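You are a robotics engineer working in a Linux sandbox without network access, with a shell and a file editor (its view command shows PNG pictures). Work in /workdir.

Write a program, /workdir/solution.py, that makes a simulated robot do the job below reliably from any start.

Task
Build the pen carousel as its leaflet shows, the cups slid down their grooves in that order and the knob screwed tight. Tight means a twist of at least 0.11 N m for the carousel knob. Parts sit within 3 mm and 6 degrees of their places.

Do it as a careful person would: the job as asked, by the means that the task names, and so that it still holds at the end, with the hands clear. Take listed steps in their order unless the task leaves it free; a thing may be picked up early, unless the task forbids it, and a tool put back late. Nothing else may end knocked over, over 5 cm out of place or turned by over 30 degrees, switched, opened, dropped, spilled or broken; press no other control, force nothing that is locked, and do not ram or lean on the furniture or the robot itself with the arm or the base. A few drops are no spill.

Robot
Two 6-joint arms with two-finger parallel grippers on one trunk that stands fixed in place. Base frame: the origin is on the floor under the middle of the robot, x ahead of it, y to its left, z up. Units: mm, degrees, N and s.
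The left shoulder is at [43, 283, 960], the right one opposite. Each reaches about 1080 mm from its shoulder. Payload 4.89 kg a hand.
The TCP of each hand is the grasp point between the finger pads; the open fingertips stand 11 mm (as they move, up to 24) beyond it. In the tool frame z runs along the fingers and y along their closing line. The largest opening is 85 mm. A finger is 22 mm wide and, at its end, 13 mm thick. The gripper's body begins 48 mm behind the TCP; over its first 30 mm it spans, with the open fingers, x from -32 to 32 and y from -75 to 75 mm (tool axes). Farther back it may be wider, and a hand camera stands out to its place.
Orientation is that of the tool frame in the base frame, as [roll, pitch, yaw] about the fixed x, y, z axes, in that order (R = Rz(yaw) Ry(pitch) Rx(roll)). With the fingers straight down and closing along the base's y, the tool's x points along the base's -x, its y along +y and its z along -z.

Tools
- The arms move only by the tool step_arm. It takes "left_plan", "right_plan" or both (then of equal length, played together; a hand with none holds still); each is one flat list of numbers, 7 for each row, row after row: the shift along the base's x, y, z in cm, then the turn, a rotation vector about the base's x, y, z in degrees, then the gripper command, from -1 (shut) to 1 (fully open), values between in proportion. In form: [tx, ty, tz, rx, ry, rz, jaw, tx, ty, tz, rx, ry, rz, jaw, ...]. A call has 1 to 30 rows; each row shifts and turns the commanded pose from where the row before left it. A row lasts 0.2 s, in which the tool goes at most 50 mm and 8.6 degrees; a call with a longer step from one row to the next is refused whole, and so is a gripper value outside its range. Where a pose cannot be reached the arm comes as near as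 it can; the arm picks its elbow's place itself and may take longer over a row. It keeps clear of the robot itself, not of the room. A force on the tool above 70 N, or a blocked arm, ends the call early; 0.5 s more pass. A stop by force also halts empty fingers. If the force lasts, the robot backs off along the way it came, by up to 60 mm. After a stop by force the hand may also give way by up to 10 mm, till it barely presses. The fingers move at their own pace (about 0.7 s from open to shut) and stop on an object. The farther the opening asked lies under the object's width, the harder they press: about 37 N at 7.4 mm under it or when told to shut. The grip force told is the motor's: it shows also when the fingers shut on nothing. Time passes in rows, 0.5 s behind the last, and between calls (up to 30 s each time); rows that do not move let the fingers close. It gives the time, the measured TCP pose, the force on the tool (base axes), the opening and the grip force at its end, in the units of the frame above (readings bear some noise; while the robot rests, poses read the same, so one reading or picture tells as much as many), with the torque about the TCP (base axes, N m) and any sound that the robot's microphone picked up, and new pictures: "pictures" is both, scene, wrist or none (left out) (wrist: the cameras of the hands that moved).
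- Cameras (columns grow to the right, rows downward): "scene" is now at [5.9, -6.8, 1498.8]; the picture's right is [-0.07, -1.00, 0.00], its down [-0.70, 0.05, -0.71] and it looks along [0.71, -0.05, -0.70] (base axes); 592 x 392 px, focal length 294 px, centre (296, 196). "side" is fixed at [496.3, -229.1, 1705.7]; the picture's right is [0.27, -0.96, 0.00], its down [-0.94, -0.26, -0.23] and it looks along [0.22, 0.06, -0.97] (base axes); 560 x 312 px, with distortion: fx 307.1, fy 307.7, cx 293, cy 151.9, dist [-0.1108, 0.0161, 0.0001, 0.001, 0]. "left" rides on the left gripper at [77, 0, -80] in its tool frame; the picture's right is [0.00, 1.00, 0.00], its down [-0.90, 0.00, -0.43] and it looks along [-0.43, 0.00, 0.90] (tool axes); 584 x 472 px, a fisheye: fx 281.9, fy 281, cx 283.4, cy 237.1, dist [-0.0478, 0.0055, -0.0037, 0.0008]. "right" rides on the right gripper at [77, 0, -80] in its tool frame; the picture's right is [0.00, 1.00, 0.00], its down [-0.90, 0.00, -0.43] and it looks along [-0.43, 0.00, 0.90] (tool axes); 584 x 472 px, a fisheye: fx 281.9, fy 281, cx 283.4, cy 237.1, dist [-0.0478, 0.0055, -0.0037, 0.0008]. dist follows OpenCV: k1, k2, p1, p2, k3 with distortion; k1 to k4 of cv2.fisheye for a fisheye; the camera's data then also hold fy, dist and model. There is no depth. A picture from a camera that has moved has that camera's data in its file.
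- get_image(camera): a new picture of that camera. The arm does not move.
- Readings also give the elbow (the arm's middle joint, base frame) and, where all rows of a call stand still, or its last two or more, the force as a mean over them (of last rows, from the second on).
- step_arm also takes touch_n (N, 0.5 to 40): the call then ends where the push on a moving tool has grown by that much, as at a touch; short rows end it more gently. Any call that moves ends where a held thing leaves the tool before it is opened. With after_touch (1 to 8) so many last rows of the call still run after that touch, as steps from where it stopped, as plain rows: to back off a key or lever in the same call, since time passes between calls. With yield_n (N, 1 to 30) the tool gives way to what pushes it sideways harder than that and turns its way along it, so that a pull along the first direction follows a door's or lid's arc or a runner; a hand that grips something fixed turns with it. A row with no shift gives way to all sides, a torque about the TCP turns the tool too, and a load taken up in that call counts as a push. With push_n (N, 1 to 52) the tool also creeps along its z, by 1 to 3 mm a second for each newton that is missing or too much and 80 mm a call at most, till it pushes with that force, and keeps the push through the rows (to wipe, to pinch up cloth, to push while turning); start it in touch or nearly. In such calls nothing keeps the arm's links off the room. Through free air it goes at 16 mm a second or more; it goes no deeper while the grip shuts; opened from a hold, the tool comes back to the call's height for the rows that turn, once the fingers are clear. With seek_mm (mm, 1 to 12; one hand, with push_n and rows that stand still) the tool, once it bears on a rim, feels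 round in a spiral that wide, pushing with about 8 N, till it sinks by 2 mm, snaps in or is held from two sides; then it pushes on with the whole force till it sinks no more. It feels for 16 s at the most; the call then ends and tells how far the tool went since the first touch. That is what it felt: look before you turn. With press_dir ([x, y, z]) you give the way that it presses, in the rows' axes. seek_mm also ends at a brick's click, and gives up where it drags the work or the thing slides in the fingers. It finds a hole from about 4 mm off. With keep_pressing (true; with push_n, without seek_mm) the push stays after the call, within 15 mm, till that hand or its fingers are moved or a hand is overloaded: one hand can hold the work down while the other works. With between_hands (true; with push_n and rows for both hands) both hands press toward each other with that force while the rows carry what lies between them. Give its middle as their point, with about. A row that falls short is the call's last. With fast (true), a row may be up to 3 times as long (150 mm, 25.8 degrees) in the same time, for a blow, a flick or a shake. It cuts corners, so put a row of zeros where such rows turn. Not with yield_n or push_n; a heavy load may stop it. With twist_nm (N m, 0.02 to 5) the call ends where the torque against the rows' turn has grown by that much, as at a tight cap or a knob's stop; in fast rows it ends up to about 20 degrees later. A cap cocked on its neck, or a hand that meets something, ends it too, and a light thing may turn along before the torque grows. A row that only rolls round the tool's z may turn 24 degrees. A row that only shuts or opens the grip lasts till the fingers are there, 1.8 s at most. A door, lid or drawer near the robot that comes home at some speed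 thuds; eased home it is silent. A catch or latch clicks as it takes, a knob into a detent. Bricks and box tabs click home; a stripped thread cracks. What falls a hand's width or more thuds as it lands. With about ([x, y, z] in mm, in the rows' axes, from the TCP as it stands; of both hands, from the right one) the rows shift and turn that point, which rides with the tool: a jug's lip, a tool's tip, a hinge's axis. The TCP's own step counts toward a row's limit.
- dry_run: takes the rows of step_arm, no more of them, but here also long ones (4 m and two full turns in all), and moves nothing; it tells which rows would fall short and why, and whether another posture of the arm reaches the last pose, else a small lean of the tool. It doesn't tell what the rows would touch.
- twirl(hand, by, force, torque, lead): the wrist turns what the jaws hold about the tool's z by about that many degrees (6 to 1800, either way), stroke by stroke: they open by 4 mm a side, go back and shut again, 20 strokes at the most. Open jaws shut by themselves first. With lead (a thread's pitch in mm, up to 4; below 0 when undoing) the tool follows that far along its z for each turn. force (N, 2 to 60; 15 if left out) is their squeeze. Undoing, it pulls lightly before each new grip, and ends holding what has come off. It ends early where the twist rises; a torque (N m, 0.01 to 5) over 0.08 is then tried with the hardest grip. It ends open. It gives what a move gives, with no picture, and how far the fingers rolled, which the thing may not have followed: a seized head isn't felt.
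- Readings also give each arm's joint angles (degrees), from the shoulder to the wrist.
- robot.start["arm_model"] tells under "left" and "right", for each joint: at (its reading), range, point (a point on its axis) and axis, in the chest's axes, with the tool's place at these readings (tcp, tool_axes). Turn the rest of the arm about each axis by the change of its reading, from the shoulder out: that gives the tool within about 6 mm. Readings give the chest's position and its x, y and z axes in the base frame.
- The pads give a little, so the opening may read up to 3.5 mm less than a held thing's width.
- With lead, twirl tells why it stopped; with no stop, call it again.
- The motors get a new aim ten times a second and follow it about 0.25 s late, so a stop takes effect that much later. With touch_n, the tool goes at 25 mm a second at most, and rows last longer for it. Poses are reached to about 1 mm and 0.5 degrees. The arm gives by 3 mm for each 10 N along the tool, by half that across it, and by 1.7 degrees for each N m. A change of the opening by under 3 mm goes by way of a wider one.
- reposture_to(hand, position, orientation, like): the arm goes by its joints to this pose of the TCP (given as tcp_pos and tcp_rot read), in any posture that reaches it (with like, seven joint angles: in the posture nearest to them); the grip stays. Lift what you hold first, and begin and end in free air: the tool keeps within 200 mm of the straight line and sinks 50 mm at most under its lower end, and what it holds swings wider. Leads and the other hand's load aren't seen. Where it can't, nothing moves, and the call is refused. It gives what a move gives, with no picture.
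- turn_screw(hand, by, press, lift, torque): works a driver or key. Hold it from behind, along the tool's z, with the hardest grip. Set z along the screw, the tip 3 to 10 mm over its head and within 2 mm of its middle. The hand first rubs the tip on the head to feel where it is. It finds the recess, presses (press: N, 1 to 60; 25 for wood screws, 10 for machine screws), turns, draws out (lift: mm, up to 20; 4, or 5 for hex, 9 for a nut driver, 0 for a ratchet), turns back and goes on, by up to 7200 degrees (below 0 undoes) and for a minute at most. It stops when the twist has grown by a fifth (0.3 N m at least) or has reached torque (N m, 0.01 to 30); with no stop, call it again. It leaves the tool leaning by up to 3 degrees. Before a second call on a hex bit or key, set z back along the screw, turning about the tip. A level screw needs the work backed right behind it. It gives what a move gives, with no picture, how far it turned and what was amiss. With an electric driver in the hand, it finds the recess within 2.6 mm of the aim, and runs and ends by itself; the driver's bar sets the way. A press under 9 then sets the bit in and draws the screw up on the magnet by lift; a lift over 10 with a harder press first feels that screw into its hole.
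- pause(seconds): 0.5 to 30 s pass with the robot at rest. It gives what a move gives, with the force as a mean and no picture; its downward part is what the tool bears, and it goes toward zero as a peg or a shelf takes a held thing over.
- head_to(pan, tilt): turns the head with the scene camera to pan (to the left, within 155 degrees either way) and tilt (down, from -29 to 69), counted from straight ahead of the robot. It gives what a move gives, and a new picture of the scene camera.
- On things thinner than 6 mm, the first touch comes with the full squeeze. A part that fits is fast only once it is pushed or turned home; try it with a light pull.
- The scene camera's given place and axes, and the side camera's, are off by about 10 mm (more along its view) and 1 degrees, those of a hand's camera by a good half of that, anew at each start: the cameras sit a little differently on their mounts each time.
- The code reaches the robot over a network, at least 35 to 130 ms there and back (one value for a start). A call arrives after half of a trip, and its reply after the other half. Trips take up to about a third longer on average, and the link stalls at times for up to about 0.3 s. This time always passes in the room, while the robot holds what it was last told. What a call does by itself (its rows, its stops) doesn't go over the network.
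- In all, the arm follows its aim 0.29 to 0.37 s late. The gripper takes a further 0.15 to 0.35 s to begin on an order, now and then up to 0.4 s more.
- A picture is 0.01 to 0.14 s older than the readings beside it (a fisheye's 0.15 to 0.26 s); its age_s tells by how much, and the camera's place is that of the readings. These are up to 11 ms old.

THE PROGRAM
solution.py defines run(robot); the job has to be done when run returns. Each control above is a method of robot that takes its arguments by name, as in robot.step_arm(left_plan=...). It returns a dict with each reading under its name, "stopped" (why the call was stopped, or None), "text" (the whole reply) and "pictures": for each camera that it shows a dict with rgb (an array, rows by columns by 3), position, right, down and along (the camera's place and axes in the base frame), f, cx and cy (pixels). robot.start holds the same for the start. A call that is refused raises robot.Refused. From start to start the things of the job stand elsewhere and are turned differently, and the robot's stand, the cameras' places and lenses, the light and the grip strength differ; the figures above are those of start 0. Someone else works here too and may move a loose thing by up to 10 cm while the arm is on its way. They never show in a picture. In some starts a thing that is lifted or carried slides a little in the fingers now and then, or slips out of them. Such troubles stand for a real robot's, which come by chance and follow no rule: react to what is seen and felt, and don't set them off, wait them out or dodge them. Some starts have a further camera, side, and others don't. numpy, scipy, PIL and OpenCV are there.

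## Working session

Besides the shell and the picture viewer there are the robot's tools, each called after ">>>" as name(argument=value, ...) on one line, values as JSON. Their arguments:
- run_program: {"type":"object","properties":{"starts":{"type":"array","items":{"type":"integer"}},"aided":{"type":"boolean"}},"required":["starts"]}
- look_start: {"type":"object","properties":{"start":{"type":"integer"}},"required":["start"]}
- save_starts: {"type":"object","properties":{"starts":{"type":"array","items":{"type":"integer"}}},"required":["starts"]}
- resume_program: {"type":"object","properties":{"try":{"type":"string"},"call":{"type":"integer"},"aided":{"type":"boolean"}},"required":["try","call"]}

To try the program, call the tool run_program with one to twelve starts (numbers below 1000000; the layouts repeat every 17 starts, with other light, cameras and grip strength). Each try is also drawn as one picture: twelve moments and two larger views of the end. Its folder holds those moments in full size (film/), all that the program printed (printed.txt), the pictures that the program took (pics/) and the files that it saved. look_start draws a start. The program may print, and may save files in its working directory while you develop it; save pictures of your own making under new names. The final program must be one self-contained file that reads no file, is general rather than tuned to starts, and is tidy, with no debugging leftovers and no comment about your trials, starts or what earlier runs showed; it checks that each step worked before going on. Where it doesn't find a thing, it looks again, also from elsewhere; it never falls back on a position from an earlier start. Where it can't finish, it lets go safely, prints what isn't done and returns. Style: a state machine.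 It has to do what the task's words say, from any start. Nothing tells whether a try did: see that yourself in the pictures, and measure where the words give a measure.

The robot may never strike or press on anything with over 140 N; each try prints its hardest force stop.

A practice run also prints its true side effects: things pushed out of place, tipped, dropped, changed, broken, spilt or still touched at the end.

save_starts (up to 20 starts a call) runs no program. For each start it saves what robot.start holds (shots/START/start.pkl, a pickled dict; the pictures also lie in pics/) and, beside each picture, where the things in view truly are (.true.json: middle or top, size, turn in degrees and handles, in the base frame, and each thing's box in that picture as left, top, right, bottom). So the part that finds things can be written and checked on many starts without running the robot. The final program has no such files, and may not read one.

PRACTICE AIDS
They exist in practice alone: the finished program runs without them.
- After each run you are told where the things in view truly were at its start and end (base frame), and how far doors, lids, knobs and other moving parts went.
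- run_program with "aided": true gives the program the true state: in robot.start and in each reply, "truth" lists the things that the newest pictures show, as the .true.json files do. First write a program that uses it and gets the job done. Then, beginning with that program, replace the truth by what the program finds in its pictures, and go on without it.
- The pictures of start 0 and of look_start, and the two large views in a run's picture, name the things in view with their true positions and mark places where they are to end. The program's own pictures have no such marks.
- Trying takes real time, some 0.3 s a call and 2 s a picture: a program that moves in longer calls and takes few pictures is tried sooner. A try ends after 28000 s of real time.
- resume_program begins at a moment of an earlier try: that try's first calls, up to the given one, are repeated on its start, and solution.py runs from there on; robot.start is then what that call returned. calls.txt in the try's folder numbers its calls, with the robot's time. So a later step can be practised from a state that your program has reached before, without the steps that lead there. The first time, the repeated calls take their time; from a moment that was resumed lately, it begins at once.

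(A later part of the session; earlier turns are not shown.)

```bash
cd /workdir && cat src/f_plan.py
```

```text
# ------------------------------------------------------------------ planning

SPREAD = 17           # how much wider than the part the fingers open
LEAST_ROOM = 4
SAFE_HEIGHT = 205     # of the TCP over the table: the fingers clear the post
BUILT_CAROUSEL = Shape([drum(PLATE_RADIUS, 0, FOOT_TOP + RING_HEIGHT + PLATE_TOP + CUP_HEIGHTS["red"])])


@dataclass
class Plan:
    cost: float
    arm: Arm
    part: Part
    grip: Pose          # the tool in the part's frame
    goal: Pose          # the part in the base frame
    mounts: bool        # on the carousel; else it is set down on the table


def lean(tool):
    """The fingers' angle from straight down."""
    return 180 - tool.tilt


def grips(part):
    """The ways to take a part from above, as tool poses in the part's frame."""
    pose, tip = part.body.pose, fingertip(part.width)
    if not part.is_cup and pose.tilt > 30:
        first = direction(pose.R.T @ np.cross(pose.R[:, 2], UP))
    else:
        first = 0
    floor = part.body.skin[:, 2].min() + 1.5
    for angle in range(0, 360, 90 if part.is_cup else 15):
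        closing = pose.R @ spin(first + angle)[:, 0]
        if abs(closing[2]) > 0.5:
            continue
        down = unit(closing[2] * closing - UP)
        for pitch in (0, 12, -12, 22, -22, 33, -33, 45, -45, 55, -55):
            R = np.stack([np.cross(closing, down), closing, down], 1) @ turn([0, -pitch, 0])
            tool = Pose(pose.world(part.grip * UP) - (tip - part.depth) * R[:, 2], R)
            lowest = tool.world(grid([-11, 11], [-part.width / 2 - 13, part.width / 2 + 13], [tip]))[:, 2].min()
            yield pose.inverse() @ tool.shifted(max(0, floor - lowest) * UP)


def hover(part, tool):
    """The tool's pose raised until the fingertips are well over the part."""
    return tool.shifted((part.body.skin[:, 2].max() + 45 - tool.p[2]) * UP)


def effort(arm, tool, raised):
    """What it costs an arm to work at a pose and at the raised one; infinite if it cannot."""
    if lean(tool) > 58 or not (arm.reaches(tool) and arm.reaches(raised, spare=8)):
        return np.inf
    spare, roll, _, _ = arm.posture(raised)
    return lean(tool) * (1.2 if tool.R[2, 0] < 0 else 1) + 0.5 * max(0, 30 - spare) + 0.2 * max(0, abs(roll) - 120)


def crowding(room):
    return np.inf if room < LEAST_ROOM else 2 * max(0, 14 - room)


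def best_plan(table, arms, part, goals, mounts):
    """The cheapest hand, grip and goal, out of goals given as (cost, pose); None if there is none.
    A part that is in a hand already keeps its grip."""
    opening, best = part.width + SPREAD, None
    starts = [(0, arm, arm.load.pose.inverse()) for arm in arms if arm.load]
    for arm, grip in () if starts else itertools.product(arms, grips(part)):
        tool = part.body.pose @ grip
        if not (mounts and part.name == "knob" and lean(tool) > 3):
            sees_tongue = part.is_cup and grip.R[0, 0] < -0.5
            starts.append((effort(arm, tool, hover(part, tool)) + 10 * (not sees_tongue) + 3 * arm.parked, arm, grip))
    for cost, arm, grip in sorted(starts, key=lambda start: start[0]):
        if cost >= (best.cost if best else np.inf):
            break
        cost += 0 if arm.load else crowding(table.room(arm, part.body.pose @ grip, opening))
        ends = []
        for extra, goal in goals if np.isfinite(cost) else []:
            rise = table.height + part.entry + 20 - goal.p[2] if mounts else 50
            ends.append((cost + extra + effort(arm, goal @ grip, (goal @ grip).shifted(rise * UP)), goal))
        for total, goal in sorted(ends, key=lambda end: end[0])[:8]:
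            if total >= (best.cost if best else np.inf):
                break
            lowest = goal.shifted((POST_TOP - FOOT_TOP - 40) * UP) if mounts and part.name == "ring" else goal
            total += crowding(table.room(arm, lowest @ grip, opening, but=[part]))
            if not mounts and any(part.body.at(goal).gap(other) < LEAST_ROOM for other in table.bodies(part)):
                continue
            if total < (best.cost if best else np.inf):
                best = Plan(total, arm, part, grip, goal, mounts)
    return best


def serves(arm, place, height, spare):
    """Whether the arm reaches that high over a place with its fingers straight down."""
    return arm.spare(tool_pose(place + height * UP, 0)) > spare


def mounting_plan(table, arms, part):
    return best_plan(table, arms, part, [(0, seat) for seat in table.seats(part)], True)


def setting_down_plan(table, arms, part, site):
    """Brings a part to a free place off the site, upright if it can, where the hand that builds reaches it."""
    shape = part.body.shape
    radius = np.linalg.norm(shape.skin[:, :2], axis=1).max()
    builder = max(arms, key=lambda arm: arm.spare(tool_pose(site + SAFE_HEIGHT * UP, 0)))
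    others = np.vstack([body.skin for body in table.bodies(part)] + [site + PLATE_RADIUS * circle_points(40)])
    choices = []
    for place in table.places(min(radius, 45) - 12):
        off_site = np.linalg.norm(place - site) - PLATE_RADIUS - radius
        gap = np.hypot(*(others - place)[:, :2].T).min() - radius
        if min(gap, off_site) > 8 and serves(builder, place, 160, 20):
            way = np.linalg.norm(place - part.body.middle)
            choices.append((max(0, 45 - gap) + 2 * max(0, 60 - off_site) + 0.05 * way, place))
    places = []
    for cost, place in sorted(choices, key=lambda choice: choice[0]):
        if len(places) < 8 and all(np.linalg.norm(place - other) > 45 for _, other in places):
            places.append((cost, place))
    upside_down = part.body.pose.tilt > 135
    for R in [turn([0, 90, 0]) @ Q for Q in QUARTERS[:3]] if upside_down else [np.eye(3)]:
        goals = [(cost + 0.1 * abs(angle) * part.is_cup, resting(shape, place, spin(angle) @ R, table.height))
                 for cost, place in places for angle in range(-180, 180, 20)]
        plan = best_plan(table, arms, part, goals, False)
        if plan:
            return plan
    return None


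def building_site(table, arms, shunned=None):
    """The place nearest to the foot where one hand can do all the work, away from a part to be shunned."""
    centre = table.base.body.pose.p

    def workable(place, spare):
        return any(serves(arm, place, SAFE_HEIGHT + 10, CUP_ORBIT + spare) for arm in arms)

    def price(place):
        gaps = [(part.distance(place) - PLATE_RADIUS, 20 if part is shunned else 1) for part in table.lying]
        return np.linalg.norm(place - centre) + sum(150 * (gap < 5) + weight * max(0, 55 - gap) for gap, weight in gaps)

    if workable(centre, 8) and shunned is None:
        return centre
    return min((place for place in table.places(FOOT_RADIUS - 15) if workable(place, 20)), key=price, default=centre)


def is_in_the_way(table, arms, part, site):
    """Whether the carousel, built on the site, would touch the part or keep the fingers from it."""
    gap = part.distance(site) - PLATE_RADIUS
    if part.name in ("ring", "turntable") or part is table.loose[0]:
        return not table.stands_on(site) and gap < (5 if len(table.built) > 1 else FOOT_RADIUS + 8 - PLATE_RADIUS)
    if not 5 < gap < 80:
        return gap <= 5
    built, hand = Body(BUILT_CAROUSEL, Pose(site)), gripper_shape(round(part.width + SPREAD))
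    tools = (part.body.pose @ grip for grip in grips(part))
    return not any(min(effort(arm, tool, hover(part, tool)) for arm in arms) < 50
                   and built.gap(Body(hand, tool)) > LEAST_ROOM + 2 for tool in tools)


def plan_for_site(table, arms, site):
    """The part that is to be handled next for building on the site, and the plan for that, if there is one."""
    blockers = [part for part in table.lying if is_in_the_way(table, arms, part, site)]
    part = blockers[0] if blockers else table.loose[0] if table.stands_on(site) else table.base
    if part is table.base and table.held in (None, part) or table.held is table.base:
        goals = [(0, Pose(site, spin(angle) @ table.base.body.pose.upright)) for angle in range(0, 360, 30)]
        return table.base, best_plan(table, arms, table.base, goals, False)
    if blockers or table.held not in (None, part):
        return part, setting_down_plan(table, arms, table.held or part, site)
    return part, mounting_plan(table, arms, part) or setting_down_plan(table, arms, part, site)


def next_plan(table, arms):
    """What to move next. If the fingers cannot get at that part, one of its neighbours makes way."""
    site = building_site(table, arms)
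    part, plan = plan_for_site(table, arms, site)
    neighbours = [other for other in (table.base, *table.lying) if other is not part and other.body.gap(part.body) < 40]
    for other in [] if plan or table.held else sorted(neighbours, key=lambda other: other.body.gap(part.body)):
        if other is table.base:
            plan = plan or plan_for_site(table, arms, building_site(table, arms, shunned=part))[1]
        else:
            plan = plan or setting_down_plan(table, arms, other, site)
    return part, plan


def route(table, arm, goal, stride):
    """The legs of a way up, across and down again, no higher than is needed to keep clear."""
    start, margin = arm.aim, 14 if arm.load else 25
    lowest = max(start.p[2], goal.p[2], table.height + SAFE_HEIGHT * bool(table.lost))
    for height in lowest + np.arange(0, 260, 12):
        up, over = (tool.shifted((height - tool.p[2]) * UP) for tool in (start, goal))
        across = (arm.drawn_in(tool, 3) for tool in arm.line(up, over, 20, twist=12))
        if all(table.room(arm, tool, arm.width, arm.carried(tool)) > margin for tool in across):
            legs = [arm.line(a, b, stride) for a, b in ((start, up), (up, over), (over, goal))
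                    if np.linalg.norm(b.step_from(a)) > 0.5]
            return [[arm.drawn_in(tool, 3) for tool in leg] for leg in legs]
    raise Trouble("there is no free way")


def viewpoints(arm, target, distance, pitches):
    """Tool poses that look at a target from all sides."""
    return [arm.drawn_in(arm.viewpoint(target, distance, heading, pitch), 10)
            for heading in range(0, 360, 30) for pitch in pitches]


def vantage(table, choices, merit, earlier=()):
    """Out of the choices (arm, tool), the free one whose view has most merit and is unlike the earlier ones."""
    def worth(choice):
        arm, tool = choice
        view = arm.imagine(tool)
        novelty = min([1, *(ramp(np.linalg.norm(view.camera.p - other.camera.p), 0, 150) for other in earlier)])
        way = np.linalg.norm(tool.step_from(arm.tool)) + 300 * arm.parked
        return merit(view) * novelty * np.exp(-way / 2000)

    for arm, tool in sorted((choice for choice in choices if choice[0].reaches(choice[1])), key=worth, reverse=True):
        if table.room(arm, tool, arm.width, arm.carried(tool)) > (14 if arm.load else 25):
            return arm, tool
    raise Trouble("there is no free place to look from")
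```

```bash
cd /workdir && cat src/g_job.py
```

```text
# ------------------------------------------------------------------ the job

SURVEY = ((480, 0, 0), (380, -80, 5), (430, 0, 28), (380, 80, 5), (360, 170, -5))    # distance, heading, pitch
PROBES = [(0, 0), (0, 0), (1.3, 0), (0, 1.3), (0, -1.3), (-1.3, 0), (1.5, 1.8), (1.5, -1.8), (-1.5, 1.8), (-1.5, -1.8)]
DOVETAIL_PLAY = 1.5      # a tongue finds its groove best this far outside its final place
TIGHT = 0.2              # N m
MOST_TROUBLES, MOST_STATES = 20, 400


class Job:
    """The state machine. Each state is a method that returns the next state."""

    def __init__(self, robot):
        self.robot, readings = robot, dict(robot.start)
        self.arms = [Arm(robot, name, readings) for name in ("left", "right")]
        self.arm = self.arms[0]      # the one at work
        self.table = Table()
        self.plan = None
        self.views = []              # of the carousel, while a part is being put on it
        self.load_seen = False       # whether the last look showed the held part
        self.searches = Counter()

    def run(self):
        state, troubles = self.survey, 0
        for _ in range(MOST_STATES):
            try:
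                state = state()
            except (Trouble, self.robot.Refused) as trouble:
                print(f"{state.__name__}: {trouble}")
                troubles += 1
                state = self.recover if troubles < MOST_TROUBLES else None
            if state is None:
                break
        self.withdraw()
        for part in self.table.loose:
            print(f"Not done: the {part.name} is not in its place.")
        if not self.table.loose:
            print("The carousel is built and its knob is tight.")

    # ---- moving and looking

    def travel(self, arm, goal):
        for leg in route(self.table, arm, goal, 25 if arm.load else 42):
            arm.follow(leg)

    def park(self, arm):
        if not arm.parked:
            self.travel(arm, tool_pose([480, 520 * arm.side, 1080], 0))
            arm.parked = True

    def go(self, arm, goal):
        """Brings a hand to a pose, with the other arm out of its way."""
        for other in self.arms:
            if other is not arm:
                self.park(other)
        self.arm, arm.parked = arm, False
        self.travel(arm, goal)

    def look(self):
        view = self.arm.look(self.table.height)
        self.load_seen = self.arm.load is not None and self.arm.measure_load(view)
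        return view

    def look_from(self, choices, merit, earlier=()):
        self.go(*vantage(self.table, choices, merit, earlier))
        return self.look()

    def look_all_over(self):
        views = []
        for arm in sorted(self.arms, key=lambda arm: arm.parked):
            target = np.array([780, 145 * arm.side - 55, self.table.height + 10])
            for distance, heading, pitch in SURVEY:
                self.go(arm, arm.drawn_in(arm.viewpoint(target, distance, -arm.side * heading, pitch)))
                views.append(self.look())
        return views

    def wanted(self):
        """The lost parts that are needed now or have not been sought yet."""
        return [part for part in self.table.lost if part in self.table.parts[:2] or not self.searches[part]]

    def holding(self, pose):
        """The tool pose that gives the held part this pose."""
        return pose @ self.arm.load.pose.inverse()

    def held_pose(self):
        return self.arm.tool @ self.arm.load.pose

    def let_go(self):
        """Opens the hand and draws it up; where the part is then remains to be seen."""
        arm, part = self.arm, self.table.held
        part.body, part.lost = part.body.at(self.held_pose()), True
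        arm.load = self.table.held = None
        arm.set_opening(part.width + SPREAD)
        arm.rise(max(60, hover(part, arm.tool).p[2] - arm.tool.p[2]))

    # ---- states that find things and decide

    def survey(self):
        self.table.calibrate(self.look_all_over(), [arm.mount for arm in self.arms])
        return self.choose

    def choose(self):
        table = self.table
        if not table.surroundings:
            return self.survey
        if not table.loose:
            return None
        if self.wanted():
            return self.seek
        if not (table.held or table.loose[0].facing_is_known):
            return self.examine
        part, self.plan = next_plan(table, self.arms)
        if self.plan is None:
            part.lost = part is not table.held
            raise Trouble(f"there is no way to handle the {part.name}")
        return self.carry if table.held else self.approach

    def seek(self):
        """Looks for a lost part: from where the hand is, from round its last place, then everywhere."""
        table, part = self.table, self.wanted()[0]
        self.searches[part] += 1
        views = [self.look()]
        while part.body and len(views) < 5:
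            if self.find(part, views[-3:]):
                return self.choose
            middle = np.r_[part.body.middle[:2], table.height + 30]
            area = middle + np.vstack([radius * circle_points(12) for radius in (30, 70, 110)])
            if table.held:
                above = np.r_[middle[:2], self.arm.tool.p[2] - self.held_pose().p[2] + table.height + POST_TOP + 40]
                choices = [(self.arm, Pose(above + shift, self.arm.tool.R)) for shift in square_of_shifts(150, 50)]
            else:
                choices = [(arm, tool) for arm in self.arms for tool in viewpoints(arm, middle, 360, (0, 15))]
            views.append(self.look_from(choices, lambda view: view.shows(area, table.bodies()).mean(), views))
        if table.held:
            raise Trouble(f"the {part.name} cannot be found with a full hand")
        views = self.look_all_over()
        for lost in table.lost:
            self.find(lost, views)
        if part.lost and self.searches[part] > 3:
            print(f"The {part.name} cannot be found.")
            return None
        return self.choose

    def find(self, part, views):
        """Tells whether the views show the part in its seat, near its last pose or somewhere else."""
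        table = self.table
        if part is table.loose[0] and part.name != "knob" and part.body and (seat := table.seated(part, views)):
            table.mounted(part, seat)
            print(f"The {part.name} is in its place.")
        elif not (part.body and table.track(part, views) or table.locate(part, views, tumbled=True)):
            return False
        self.searches[part] = 0
        return True

    def examine(self):
        """Looks at the next cup from a new side to learn where its tongue is."""
        table, part = self.table, self.table.loose[0]
        tongues = [Body(tongue_shape(part.colour), part.body.pose @ facing) for facing in facings(part.colour)]
        chances = np.exp(part.votes - part.votes[0])

        def merit(view):
            slant = np.linalg.norm(np.cross(unit(part.body.middle - view.camera.p), part.body.pose.R[:, 2]))
            shown = [len(view.outline(tongue, table.bodies())[0]) for tongue in tongues]
            return ramp(slant, 0.2, 0.6) * ramp(slant, 1.2, 0.8) * chances @ shown

        choices = [(arm, tool) for arm in self.arms for distance in (240, 320)
                   for tool in viewpoints(arm, part.body.middle, distance, (0, 20))]
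        part.close_views.append(self.look_from(choices, merit, part.close_views))
        table.track(part, part.close_views[-1:])
        return self.choose

    # ---- states that move a part

    def approach(self):
        table, plan, part = self.table, self.plan, self.plan.part
        planned = part.body.pose
        self.go(plan.arm, hover(part, planned @ plan.grip))
        self.arm.set_opening(part.width + SPREAD)
        view = self.look()
        table.review(view)
        if not table.track(part, [view]):
            print(f"The {part.name} is not where it was.")
            return self.choose
        if np.abs(part.body.pose.step_from(planned)).max() > 5 or (plan.mounts and not part.facing_is_known):
            return self.choose
        return self.take

    def take(self):
        arm, part = self.arm, self.plan.part
        tool = part.body.pose @ self.plan.grip
        part.lost = True
        if arm.move(tool, stride=8, touch_n=5):
            if arm.tool.p[2] > tool.p[2] + 3:
                raise Trouble(f"the fingers met something above the {part.name}")
            tool = tool.shifted((arm.tool.p[2] + 1 - tool.p[2]) * UP)
        arm.settle(tool)
        arm.set_opening(0)
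        if not -4.5 < arm.width - part.width < (8 if part.is_cup else 3):
            raise Trouble(f"the fingers did not close on the {part.name}")
        arm.load = part.body.at(arm.tool.inverse() @ part.body.pose)
        self.table.held, part.lost = part, False
        arm.rise(8, stride=2)
        return self.carry

    def carry(self):
        """Takes the part over its goal; on the way to the carousel it looks where that stands now."""
        table, plan, base = self.table, self.plan, self.table.base
        if not plan.mounts:
            self.go(self.arm, self.holding(plan.goal.shifted(25 * UP)))
            return self.set_down
        above = self.holding(plan.goal).shifted((table.height + plan.part.entry + 20 - plan.goal.p[2]) * UP)
        choices = [(self.arm, above.shifted(shift + lift * UP)) for shift in square_of_shifts(135, 45) for lift in (0, 45)]

        def merit(view):
            points = view.outline(base.body, table.bodies(base))[0]
            points = points[points[:, 2] > table.height + (FOOT_TOP + 20) * (len(table.built) > 1)]
            return (np.linalg.norm(points - view.camera.p, axis=1) ** -0.5).sum()

        self.views = [self.look_from(choices, merit)]
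        return self.mate if self.follow_base() else self.choose

    def follow_base(self):
        """Measures the carousel anew and moves the goal with it; tells whether the plan still holds."""
        base = self.table.base
        before = base.body.pose
        if not self.table.track(base, self.views):
            print("The carousel is not where it was.")
            return False
        self.plan.goal = base.body.pose @ before.inverse() @ self.plan.goal
        return np.linalg.norm(base.body.pose.p - before.p) < 10

    def at_entry(self, height, offset=(0, 0)):
        """The tool pose that holds the part that high over where it meets its mate."""
        goal, part = self.plan.goal, self.plan.part
        place = goal.world([offset[0] + DOVETAIL_PLAY * part.is_cup, offset[1], part.entry - part.seat.p[2]])
        return self.holding(Pose(place + height * UP, goal.upright))

    def depth(self):
        return self.at_entry(0).p[2] - self.arm.tool.p[2]

    def mate(self):
        """Lines the part up and feels for the post or the groove, from beside if need be."""
        arm, part = self.arm, self.plan.part
        needed = 1.5 if part.name == "knob" else 3.5
        self.go(arm, self.at_entry(20))
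        for offset in PROBES:
            arm.move(self.at_entry(8), stride=10)
            self.views[1:] = [self.look()]
            if not self.load_seen:
                raise Trouble(f"the {part.name} does not sit in the fingers as it did")
            if not self.follow_base():
                arm.rise(20)
                return self.choose
            arm.settle(self.at_entry(4, offset))
            for _ in range(3):
                arm.move(arm.aim.shifted((self.depth() - 7) * UP), stride=0.6, touch_n=2.5)
                if self.depth() > -2:
                    break
            if self.depth() > needed:
                return self.screw if part.name == "knob" else self.slide
            arm.rise(self.depth() + 8, stride=5)
        raise Trouble(f"the {part.name} does not go on")

    def slide(self):
        """Slides the part down to its seat, or as far as the hand has room, and lets it go."""
        table, arm, part = self.table, self.arm, self.plan.part
        tool = self.holding(Pose(self.plan.goal.p, self.plan.goal.upright))
        if not part.is_cup:
            tool = Pose([*arm.aim.p[:2], tool.p[2]], arm.aim.R)
        end = tool.shifted(-2 * UP)
        while end.p[2] < arm.tool.p[2] and table.room(arm, end, part.width + SPREAD) < LEAST_ROOM - 1:
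            end = end.shifted(2 * UP)
        for _ in range(4):
            if not arm.move(end, stride=4, touch_n=8) or arm.tool.p[2] < end.p[2] + 4:
                break
            give = np.clip(0.15 * arm.force, -1, 1) * [1, 1, 0]
            arm.move(arm.aim.shifted(give + 2 * UP))
            end = end.shifted(give)
        self.let_go()
        return self.choose

    def set_down(self):
        arm, goal = self.arm, self.plan.goal
        self.look()
        arm.move(self.holding(goal.shifted(10 * UP)), stride=5, touch_n=5)
        arm.move(self.holding(goal.shifted(-3 * UP)), stride=1, touch_n=4)
        if self.held_pose().p[2] > goal.p[2] + 5:
            raise Trouble("something is in the way on the table")
        self.let_go()
        return self.choose

    def screw(self):
        """Turns the knob down its thread, centring the hand on it between turns, until it is tight."""
        table, arm, knob = self.table, self.arm, self.plan.part
        knob.body = knob.body.at(self.held_pose())
        for _ in range(8):
            arm.load = table.held = None
            arm.opening, knob.lost = knob.width + SPREAD, True
            stopped = arm.call("twirl", hand=arm.name, by=720, force=15, torque=TIGHT, lead=THREAD_PITCH)
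            view = self.look()
            if not table.track(knob, [view], spread=(3, 3, 5, 1, 1, 3)):
                raise Trouble("the knob has left the post")
            gap = knob.body.pose.p[2] - table.height - KNOB_SEAT
            if "twist" in stopped and gap < 2.3:
                table.mounted(knob, table.seats(knob)[0])
                return self.choose
            if stopped:
                raise Trouble(f"the knob sticks {gap:.0f} mm above its seat: {stopped}")
            grip = knob.body.pose.p + (knob.grip + fingertip(knob.width) - knob.depth) * UP
            arm.settle(tool_pose(grip, direction(arm.tool.R[:, 1]) - 90))
        raise Trouble("the knob does not get tight")

    # ---- states for when something has gone wrong

    def recover(self):
        """Draws the hand up. A part that is still in it is set down, to be taken afresh."""
        arm, part = self.arm, self.table.held
        if part and arm.width < part.width - 6:
            self.let_go()
        elif part:
            if part is self.table.base:
                return self.choose
            self.plan = setting_down_plan(self.table, self.arms, part, self.table.base.body.pose.p)
            if self.plan is None:
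                raise Trouble(f"there is no place to set the {part.name} down")
            return self.carry
        else:
            arm.set_opening(max(arm.opening, min(arm.width + SPREAD, WIDE_OPEN)))
            arm.rise(max(1, self.table.height + SAFE_HEIGHT - arm.tool.p[2]))
        return self.choose

    def withdraw(self):
        """Lowers what the hand still holds until it rests, lets go and takes the hands clear."""
        try:
            if self.table.held:
                self.arm.move(self.arm.aim.shifted((self.table.height - self.held_pose().p[2]) * UP), 5, touch_n=4)
                self.let_go()
            for arm in self.arms:
                self.park(arm)
        except (Trouble, self.robot.Refused) as trouble:
            print(f"Not done: the hands could not be taken clear ({trouble}).")


def run(robot):
    Job(robot).run()
```

```bash
cd /workdir && cat dev/mock.py dev/mocks.sh dev/harness.py dev/judge.py; ls runs | tail -30
```

```text
"""mock.py NAME LAYOUT SEED [slip] [move]: runs solution.py against a crude kinematic mock (logic tests only)."""
import sys, os, json, glob, pickle, time
os.environ['OMP_NUM_THREADS']='1'
name,layout,seed=sys.argv[1],int(sys.argv[2]),int(sys.argv[3]); SLIP=float(sys.argv[4]) if len(sys.argv)>4 else 0; MOVE=float(sys.argv[5]) if len(sys.argv)>5 else 0
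D=f'/workdir/runs/{name}_start{layout+17*seed}'; os.makedirs(D,exist_ok=True); os.chdir(D)
exec(compile(open('/workdir/solution.py').read(),'solution.py','exec'))
cv2.setNumThreads(1)
rng=np.random.default_rng(layout+17*seed); Z=730.
def fd(r,a,b,n=48): return Solid(np.vstack([r*circle_points(n)+a*UP,r*circle_points(n)+b*UP]))
def rcup(h):
    c=[Q@([19.8,19.8,0]+5*spin(a)[:,0])+z*UP for Q in QUARTERS for a in (0,30,60,90) for z in (1.4,h)]
    return [Solid(c),Solid([(x,s*y,z) for x,y in((-24.8,4),(-30.9,7.85)) for s in(1,-1) for z in(0,55)])]
LOOKS={'foot':([fd(70,2,13.2),fd(4.85,13,138,16),fd(4,138,151,16)],(75,77,80)),'ring':([fd(20.8,0,8.7)],(215,175,80)),
 'turntable':([fd(83.6,0,4.5,64),box([-25.8,25.8],[-25.8,25.8],[0,59.6]),fd(10.7,59,112,24)],(225,225,220)),'knob':([fd(15.9,6.4,25.2,32),fd(10,0,7,24)],(28,28,30)),
 **{c+' cup':(rcup(CUP_HEIGHTS[c]),k) for c,k in dict(red=(200,55,45),yellow=(215,170,35),teal=(30,140,130),blue=(45,70,150)).items()}}
def texture(n,q,nl):
    r=np.hypot(q[:,0],q[:,1]); top=nl[:,2]>.9; f=np.ones(len(q)); m=np.abs(q[:,:2])
    if n=='foot': f[r<5.5]=.6; f[top&(q[:,2]>100)]=1.4
    if n=='ring': f[r<5.7]=.2
    if n=='knob': f[top&(r<14.2)]=1.8
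    if n=='turntable': f[(r<5.2)]=.3; f[(m.min(1)<5.6)&(m.max(1)>19.8)&(m.max(1)<26)&(q[:,2]>5)]=.55; f[top&(q[:,2]<5)]*=.85; f[top&(q[:,2]>100)]*=1.1
    if 'cup' in n:
        i=top&(m.max(1)<21.9); f[i]=(.35+.2*(m[:,0]>m[:,1])+.2*np.sin(q[:,0]*.7)*np.sin(q[:,1]*.7))[i]; f[(q[:,0]<-24.5)&(q[:,0]>-30.8)&(m[:,1]<9)&(q[:,2]<56)]=.55
    return f
class Mock:
    class Refused(Exception): pass
    def __init__(s):
        s.start=pickle.load(open(f'/workdir/shots/{layout}/start.pkl','rb')); s.t=0; s.notes=[]
        T={t['name']:t for f in glob.glob(f'/workdir/shots/{layout}/pics/*.true.json') for t in json.load(open(f))['things']}
        s.P={p.name:p for p in kit()}; s.B={}
        for n,p in s.P.items():
            t=T[TRUE_NAMES[n]]; R=spin(t['yaw']); s.B[n]=Body(p.plain+tongue_shape(p.colour) if p.is_cup else p.plain,Pose(np.r_[t['centre'][:2],Z]+R@[3*p.is_cup,0,0],R))
        s.other={n:Body(Shape([box(*[[-d/2,d/2] for d in t['size']])]),Pose(t['centre'],spin(t['yaw']))) for n,t in T.items() if n not in TRUE_NAMES.values() and 'leaflet' not in n}
        s.A={h:Arm(None,h,s.start) for h in('left','right')}; s.tool={h:a.tool for h,a in s.A.items()}; s.w={h:85. for h in s.A}; s.jaw=dict(s.w)
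        s.mount={h:a.mount.pose.nudged(rng.normal(size=6)*[3,3,4,.4,.4,.4]) for h,a in s.A.items()}; s.held=None; s.on=[]; s.tight=False; s.moves=MOVE; s.rays={}
    def note(s,*a): print('MOCK',*a)
    def reply(s,stopped=None,**k):
        r=dict(stopped=stopped,text='',time=s.t,pictures={},**k)
        for h,t in s.tool.items():
            r.update({h+'_tcp_pos':(t.p+rng.normal(size=3)*.2).round(1).tolist(),h+'_tcp_rot':Rotation.from_matrix(t.R).as_euler('xyz',degrees=True).round(1).tolist(),h+'_gripper_width':s.w[h],h+'_wrist_force':[0,0,0],h+'_moment':[0,0,0],h+'_grip_force':0})
        return r
    def pause(s,seconds): s.t+=seconds; return s.reply()
    def group(s,n): return ['foot']+s.on if n=='foot' else [n]
    def place(s,n,pose):
        d=pose@s.B[n].pose.inverse()
        for k in s.group(n): p=d@s.B[k].pose; s.B[k].pose=Pose(p.p,Rotation.from_matrix(p.R).as_matrix())
    def mate(s,n):
        b=s.B[n].pose; f=s.B['foot'].pose
        if n=='foot' or b.tilt>4: return None
        if 'cup' not in n:
            if np.hypot(*(b.p-f.p)[:2])<1.6: return Pose([*f.p[:2],f.p[2]+(147.5 if n=='knob' else s.P[n].seat.p[2])],b.upright)
        elif 'turntable' in s.on:
            for Q in QUARTERS:
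                g=s.B['turntable'].pose@Pose(Q@[51,0,4.5],Q); e=g.local(b.p)
                if (-.4 if e[2]>48 else -1.5)<e[0]<3.2 and abs(e[1])<1.8 and abs(b.step_from(g)[5])<4: return g
    def blocked(s,h):
        n=s.held[1] if s.held and s.held[0]==h else None; hand=Body(gripper_shape(round(s.w[h]),trim=.5),s.tool[h]); mine=s.group(n) if n else []
        if hand.skin[:,2].min()<Z-.3: return 'hand-table'
        for k,b in {**s.B,**s.other}.items():
            if k not in mine and hand.gap(b)<-1: return 'hand-'+k
        if n:
            b=s.B[n]; g=s.mate(n)
            if b.skin[:,2].min()<Z-.2: return 'rest'
            if g and b.pose.p[2]<g.p[2]-.1: return 'rest'
            for k,o in {**s.B,**s.other}.items():
                if k not in mine and not (g and k in ['foot']+s.on) and b.gap(o)<-.1: return ('rest' if k in('foot','turntable') and b.pose.tilt<5 else n+'-'+k)
    def free(s,n,pose,gap):
        b=s.B[n].at(pose); mine=s.group(n); cs=[s.B[k].at(pose@s.B[n].pose.inverse()@s.B[k].pose) for k in mine]
        return all(c.gap(o)>gap for c in cs for k,o in {**s.B,**s.other}.items() if k not in mine)
    def drop(s):
        n=s.held[1]; s.held=None; b=s.B[n]; g=s.mate(n); height=b.skin[:,2].min()-Z
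        if g and (b.pose.p[2]<Z+s.P[n].entry or 'cup' not in n): b.pose=g; s.on.append(n); return
        for k in range(300):
            R=b.pose.upright if b.pose.tilt<25 else b.pose.R
            if height<15 and b.pose.tilt>25:
                R=turn(np.degrees(np.cross(R[:,np.abs(R[2]).argmax()]*np.sign(R[2,np.abs(R[2]).argmax()]),UP)))@R
            if height>15 and n not in('foot','turntable','ring'):
                R=spin(rng.uniform(0,360))@turn([0,rng.choice([0,90,90,180]),0])@QUARTERS[rng.integers(4) if 'cup' in n else 0]
            p=resting(s.P[n].plain,b.pose.world(s.P[n].plain.middle)+rng.normal(size=3)*(k*.5+height*.2*(n!='foot')),R,Z)
            if s.free(n,p,0) and 570<p.p[0]<960 and -500<p.p[1]<240: break
        s.place(n,p)
        if height>3: s.note(n,'fell',round(height),'to',p.p.round(),'tilt',round(p.tilt))
    def grip(s,h,w):
        if w==s.jaw[h]: return
        s.jaw[h]=w; t=s.tool[h]
        if s.held and s.held[0]==h:
            if w>s.w[h]: s.drop(); s.w[h]=w
            return
        pad=grid(np.linspace(-10,10,11),np.arange(-s.w[h]/2,s.w[h]/2,.25),fingertip(w+20)-np.arange(3.5,36,1.5)) if w<s.w[h] else None
        for n,b in s.B.items() if pad is not None else []:
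            if np.linalg.norm(b.middle-t.p)>b.shape.radius+50: continue
            y=pad[Shape(LOOKS[n][0]).distance(b.pose.local(t.world(pad)))<0,1]
            if len(y) and np.ptp(y)>w:
                if n in s.on: s.on.remove(n)
                s.place(n,b.pose.shifted(-t.R[:,1]*(y.max()+y.min())/2)); s.w[h]=np.ptp(y); s.held=(h,n,t.inverse()@b.pose); return
        s.w[h]=w
    def step_arm(s,left_plan=None,right_plan=None,touch_n=None,**k):
        h='left' if left_plan else 'right'; rows=np.reshape(left_plan or right_plan,(-1,7)); s.t+=1
        if len(rows)>30 or np.linalg.norm(rows[:,:3],axis=1).max()>5 or np.linalg.norm(rows[:,3:6],axis=1).max()>8.6 or np.abs(rows[:,6]).max()>1: s.note('REFUSED'); raise s.Refused('bad rows')
        for row in rows:
            s.grip(h,(row[6]+1)*42.5); d=np.r_[row[:3]*10,row[3:6]]; m=int(np.linalg.norm(d[:3])/(.5 if touch_n else 8))+1; s.t+=.2
            for _ in range(m):
                old=s.tool[h]; s.tool[h]=old.nudged(d/m); mine=s.held and s.held[0]==h
                if mine: s.place(s.held[1],s.tool[h]@s.held[2])
                why=s.blocked(h) if d.any() else None
                if why and not (d[2]>0 and not d[:2].round(1).any()):
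                    s.tool[h]=old
                    if mine: s.place(s.held[1],old@s.held[2])
                    if why!='rest' or not touch_n: s.note('touch' if touch_n else 'COLLISION',why,old.p.round())
                    return s.reply('the force on the tool changed by as much as was asked' if touch_n else 'force')
            sp,roll=s.A[h].posture(s.tool[h])[:2]
            if sp<0 or abs(roll)>178: s.note('UNREACHABLE',round(sp),round(roll))
            if mine and np.linalg.norm(d[:3])>10:
                if rng.random()<SLIP/15: s.drop(); s.w[h]=0; return s.reply('the held thing left the tool')
                if rng.random()<SLIP/8 and s.held[1] not in('ring','foot'): s.held=(h,s.held[1],s.held[2].nudged(rng.normal(size=6)*[1.5*(s.held[1]!='turntable'),0,1.5,0,1.5,0])); s.note('slide')
            if not touch_n and rng.random()<s.moves:
                near=[n for n,b in s.B.items() if n not in s.on and not(s.held and s.held[1]==n) and d[2]<-10 and np.hypot(*(b.pose.p-s.tool[h].p)[:2])<60 and s.tool[h].p[2]>b.skin[:,2].max()+80]
                for n in near[:1]:
                    for _ in range(100):
                        p=s.B[n].pose.nudged(np.r_[spin(rng.uniform(0,360))[:,0]*rng.uniform(50,95),0,0,rng.uniform(-30,30)])
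                        if s.free(n,p,12) and 590<p.p[0]<940 and -460<p.p[1]<210: s.place(n,p); s.note('moved',n,p.p.round()); s.moves*=.5; break
        return s.reply()
    def twirl(s,hand,by,lead,**k):
        s.t+=50
        if s.held: s.drop()
        b=s.B['knob']; s.w[hand]=s.jaw[hand]=47
        if 'knob' not in s.on: return s.reply()
        dz=min(by/360*lead,b.pose.p[2]-Z-138); b.pose=b.pose.shifted(-dz*UP); s.tool[hand]=s.tool[hand].shifted(-dz*UP); s.tight=b.pose.p[2]<Z+138.01
        return s.reply('the twist at the wrist rose to the torque asked for' if s.tight else None)
    def get_image(s,camera):
        L=s.start['pictures'][camera]; H,W=L['rgb'].shape[:2]; cam=s.tool[camera]@s.mount[camera]
        if camera not in s.rays:
            u=(grid(np.arange(H*2)/2-.25,np.arange(W*2)/2-.25)-[L['cy'],L['cx']])/[L['fy'],L['f']]; d=np.hypot(*u.T)+1e-9; a=np.linspace(0,1.6,500)
            th=np.interp(d,a*np.polyval([*L['dist'][::-1],1],a*a),a); s.rays[camera]=np.c_[u[:,1]/d*np.sin(th),u[:,0]/d*np.sin(th),np.cos(th)].astype(np.float32)
        rays=s.rays[camera]@cam.R.T.astype(np.float32); im=np.full((len(rays),3),125,np.float32); zb=np.where(rays[:,2]<0,(Z-cam.p[2])/np.minimum(rays[:,2],-1e-6),1e9)+.3; truth=[]
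        V=View(L,s.tool[camera],Mount(s.mount[camera]),85,Z); index=np.arange(H*W*4).reshape(H*2,W*2)
        things=[(n,b.pose,*LOOKS[n]) for n,b in s.B.items()]+[('',s.tool[camera],gripper_shape(round(s.w[camera])).solids[4:],(45,45,45))]
        for n,pose,solids,colour in things:
            for so in solids:
                px=V.pixels(pose.world(so.skin)); lo=np.clip(px.min(0)*2-8,0,None).astype(int); hi=np.clip(px.max(0)*2+8,0,None).astype(int); I=index[lo[1]:hi[1],lo[0]:hi[0]].ravel()
                if not len(I): continue
                o=pose.local(cam.p); d=rays[I]@pose.R.astype(np.float32); den=d@so.planes[:,:3].T.astype(np.float32); t=-(so.planes[:,:3]@o+so.planes[:,3]).astype(np.float32)/np.where(den==0,1e-9,den)
                tin=np.where(den<0,t,-1e9); k=tin.argmax(1); tin=tin.max(1); hit=(tin<np.where(den>=0,t,1e9).min(1))&(tin>0)&(tin<zb[I])
                nl=so.planes[k[hit],:3]; f=(.72+.3*(nl@pose.R.T)@unit([.45,.25,1]))*texture(n,o+d[hit]*tin[hit,None],nl); zb[I[hit]]=tin[hit]; im[I[hit]]=f[:,None]*colour
            if n: truth.append(dict(name=TRUE_NAMES[n],centre=pose.world([-3*('cup' in n),0,s.P[n].plain.middle[2]]).round(1),yaw=direction(pose.R[:,0]),tilt=round(pose.tilt)))
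        im=cv2.GaussianBlur(cv2.resize(im.reshape(H*2,W*2,3),(W,H),interpolation=cv2.INTER_AREA),(0,0),.5)+rng.normal(size=(H,W,3))*1.2
        return dict(text='',stopped=None,truth=truth,pictures={camera:dict(L,rgb=im.clip(0,255).astype(np.uint8))})
m=Mock(); Recorder.dump=(lambda s,n,kw,r:(s.truth.update({t['name']:dict(t,n=s.n) for t in r.get('truth') or []}),setattr(s,'t',r.get('time',s.t)))) if not os.environ.get('KEEP') else Recorder.dump
if os.environ.get('FAST'):
    Mock.get_image=lambda s,camera:dict(text='',stopped=None,pictures={camera:s.start['pictures'][camera]})
    def tp(s,part):
        if part is s.base and s.built:
            if len(s.built)==1: return Pose(m.B['foot'].pose.p,part.body.pose.R)
            b=m.B[s.built[2].name].pose if len(s.built)>2 else m.B['turntable'].pose
            return Pose(m.B['foot'].pose.p,b.R if len(s.built)>2 else min((b.R@Q for Q in QUARTERS),key=lambda R:np.abs(R-part.body.pose.R).sum()))
        return m.B[part.name].pose
    def vote(s,part,views):
        if part.is_cup: part.votes=np.r_[2,np.zeros(7)]; part.body=Body(part.plain+tongue_shape(part.colour),part.body.pose)
    def locate(s,part,views,*a,**k): s.put(part,tp(s,part),views); return True
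    def track(s,part,views,*a,**k):
        p=tp(s,part); part.lost=np.linalg.norm(p.p-part.body.pose.p)>12
        if not part.lost: part.body=part.body.at(p)
        return not part.lost
    def measure(s,view): s.load=s.load.at(m.tool[s.name].inverse()@tp(REC['job'].table,REC['job'].table.held)); return True
    Table.vote,Table.locate,Table.track,Table.review,Arm.measure_load=vote,locate,track,lambda *a:None,measure
    Table.calibrate=lambda s,v,mo:[s.locate(p,v) for p in s.parts]
    Table.seated=lambda s,part,v:m.B[part.name].pose if part.name in m.on else None
if os.environ.get('STOP'):
    import code; Job.recover=lambda s:(exec(open(os.environ['STOP']).read(),globals(),) ,sys.exit())
run(m)
order=[round(wrap(direction(m.B[c+' cup'].pose.R[:,0])-direction(m.B['red cup'].pose.R[:,0]))%360) for c in CUP_HEIGHTS]
print('RESULT','ok' if len(m.on)==7 and m.tight and np.allclose(order,[0,90,180,270],atol=3) else ('FAILED',m.on,m.tight,order))
#!/bin/bash
# mocks.sh NAME SEED SLIP MOVE layouts...
n=$1; seed=$2; slip=$3; move=$4; shift 4; rm -rf /workdir/runs/${n}_start*
printf "%s\n" "$@" | xargs -P 2 -I{} python3 /workdir/dev/mock.py $n {} $seed $slip $move > /dev/null


# ---- development harness (not part of the final program)
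import pickle, time, io, traceback, builtins, functools
np.set_printoptions(precision=2, suppress=True, linewidth=220)
LOG = open('trace.txt', 'w')
def print(*a):
    builtins.print(*a, file=LOG); LOG.flush()
TRUE_NAMES = {'foot': 'carousel foot', 'ring': 'bearing ring', 'turntable': 'carousel turntable', 'knob': 'carousel knob',
              **{c + ' cup': c + ' pen cup' for c in CUP_HEIGHTS}}
class Recorder:
    def __init__(s, robot):
        s.robot, s.start, s.Refused = robot, robot.start, robot.Refused
        s.file = open('log.pkl', 'wb'); s.truth = {}; s.n = 0; s.t = 0; s.dump('start', {}, robot.start)
    def dump(s, name, kw, reply):
        if name in ('get_image', 'start'):
            for t in reply.get('truth') or []: s.truth[t['name']] = dict(t, n=s.n)
        r = dict(reply); s.t = r.get('time', s.t)
        if r.get('pictures'):
            r['pictures'] = {k: dict(p, rgb=cv2.imencode('.png', p['rgb'])[1].tobytes()) for k, p in r['pictures'].items()}
        pickle.dump((name, kw, r), s.file); s.file.flush()
    def __getattr__(s, name):
        def call(**kw):
            reply = getattr(s.robot, name)(**kw); s.n += 1; s.dump(name, kw, reply)
            for key in ('heard', 'out of reach', 'fingers rolled'):
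                if key in reply['text']: print('   #', s.n, [l[:150] for l in reply['text'].split('\n') if key in l])
            if name == 'step_arm' and 'touch_n' in kw or name == 'twirl':
                h = kw.get('hand') or ('left' if 'left_plan' in kw else 'right'); j = REC['job']
                print('   #', s.n, name, kw.get('touch_n', ''), 'STOP' if reply['stopped'] else '', reply[h + '_tcp_pos'], 'F', reply[h + '_wrist_force'], 'M', reply[h + '_moment'],
                      'depth %.1f' % (j.table.height + j.plan.part.entry - (Pose(reply[h + '_tcp_pos'], j.arm.tool.R) @ j.arm.load.pose).p[2]) if j.arm.load else '')
            return reply
        return call
REC = {}
def truth_of(part):
    name = part.name
    if name == 'foot' and len(REC['job'].table.built) > 1: name = 'turntable'
    t = REC['r'].truth.get(TRUE_NAMES[name])
    return t if t and t['n'] >= REC['r'].n - 1 else None
def versus(part, pose):
    t = truth_of(part)
    if not t: return ''
    own = {'foot': POST_TOP / 2, 'ring': 4.5, 'turntable': 56, 'knob': 12.7}
    if part.is_cup: c = pose.world([-3, 0, CUP_HEIGHTS[part.colour] / 2])
    elif part.name == 'foot' and len(REC['job'].table.built) > 1: c = pose.world([0, 0, 56 + 24.7])
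    else: c = pose.world([0, 0, own[part.name]])
    y = wrap(direction(pose.R[:, 0]) - t['yaw'])
    if not part.is_cup: y = (y + 45) % 90 - 45 if part.period else 0
    return 'ERR %s yaw %.1f tilt %.1f/%s' % ((c - t['centre']).round(1), y, pose.tilt, t['tilt'])
def wrap_method(cls, name, after):
    f = getattr(cls, name)
    @functools.wraps(f)
    def g(*a, **k):
        out = f(*a, **k); after(out, *a, **k); return out
    setattr(cls, name, g)
def state_logger(name):
    f = getattr(Job, name)
    @functools.wraps(f)
    def g(s):
        t0 = time.process_time()
        if name != 'choose': print('[%d t=%.0f] %s' % (REC['r'].n, REC['r'].t, name), s.arm.name, s.plan.part.name if s.plan and name not in ('seek', 'examine') else [p.name for p in s.table.lost])
        out = f(s)
        if name in ('choose', 'recover') and out and out.__name__ in ('approach', 'carry'):
            p = s.plan; a = p.part.body.pose @ p.grip; b = p.goal @ p.grip
            print('   plan %s %s mounts=%s cost %.0f lean %.0f->%.0f roll %.0f->%.0f from' % (p.arm.name, p.part.name, p.mounts, p.cost, lean(a), lean(b), p.arm.posture(a)[1], p.arm.posture(b)[1]), p.part.body.pose.p.round(), 'to', p.goal.p.round(), 'cpu %.1f' % (time.process_time() - t0))
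        return out
    setattr(Job, name, g)
for _n in 'survey choose seek examine approach take carry mate slide set_down screw recover inspect unscrew'.split():
    if hasattr(Job, _n): state_logger(_n)
_support = support
def support(*a, **k):
    REC['support'] = np.array(_support(*a, **k)); return tuple(REC['support'])
wrap_method(Table, 'track', lambda out, s, part, *a, **k: print('   track', part.name, out, REC['support'], part.body.pose.p, versus(part, part.body.pose), part.votes.round(1) if part.is_cup else ''))
wrap_method(Table, 'locate', lambda out, s, part, *a, **k: print('   locate', part.name, out, *((part.body.pose.p, 'tilt %.0f' % part.body.pose.tilt, versus(part, part.body.pose), part.votes.round(1) if part.is_cup else '') if out else ())))
wrap_method(Table, 'calibrate', lambda out, s, v, m: print('   table', s.height, [x.pose.p for x in m]))
_fit = fit
def fit(bodies, views, priors, *a, **k):
    _fit(bodies, views, priors, *a, **k); REC['step'] = bodies[0].pose.step_from(priors[bodies[0]].pose)
wrap_method(Table, 'seated', lambda out, s, part, v: print('   seated', part.name, out is not None, REC['support'], REC['step']))
wrap_method(Arm, 'measure_load', lambda out, s, v: print('   load', out, REC['support'], 'at', s.load.pose.p, 'step', REC['step'], 'w', s.width, versus(REC['job'].table.held, v.pose @ s.load.pose)))
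def run(robot):
    robot = REC['r'] = Recorder(robot); job = REC['job'] = Job(robot)
    try: job.run()
    except Exception: print(traceback.format_exc())
    print('END t=%.0f calls %d cpu %.0f' % (robot.t, robot.n, time.process_time()))
    builtins.print('built', len(job.table.built), 't', robot.t)
"""judge.py RUN: summary of each try of a run from its trace (and, if aided, the last truth)."""
import sys, glob, re
for d in sorted(glob.glob(f'/workdir/runs/{sys.argv[1]}_start*'), key=lambda d:int(d.split('start')[1])):
    L=open(d+'/trace.txt').read().split('\n')
    print('==',d.split('/')[-1],*[l[:16] for l in L if l.startswith(('END','RESULT'))])
    n=0; last=''
    for l in L:
        if l.startswith('['): n=l.split()[0][1:]
        if not l or l.startswith(('[','END','   track','   locate','   load','   table','The carousel is built')) or 'is in its place' in l and 'not' not in l: continue
        if 'step_arm' in l or 'twirl' in l or 'rolled' in l or 'seated' in l and 'True' in l: continue
        if 'plan' in l and 'mounts=True' in l and 'lean 0->0' in l: continue
        if 'plan' in l and 'mounts=True' in l and sys.argv[1][0]=='f' and float(l.split('lean ')[1].split('->')[0])<30: continue
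        if 'RESULT ok' in l: continue
        if 'seated' in l and float(l.split('[')[1].split()[0])<0.4: continue
        if l[:30]==last[:30] or 'Not done' in l and 'Not done' in last: continue
        last=l; print('  ',n,l.strip()[:130])
    probes=[]
    for l in L:
        if '] mate' in l: probes.append([l.split()[4][:4]])
        elif 'step_arm 2.5' in l: probes[-1].append(l.split('depth ')[1])
    if not sys.argv[1].startswith('f'): print('   probes',' '.join(p[0]+':'+','.join(p[1:]) for p in probes),'examine',sum('] examine' in l for l in L))
016_start0
016_start1
017_start0
017_start1
017_start2
018_start3
018_start4
018_start5
018_start6
018_start7
018_start8
f1_start0
f1_start1
f1_start10
f1_start11
f1_start12
f1_start13
f1_start14
f1_start15
f1_start16
f1_start2
f1_start3
f1_start4
f1_start5
f1_start6
f1_start7
f1_start8
f1_start9
m1_start3
m1_start6
```

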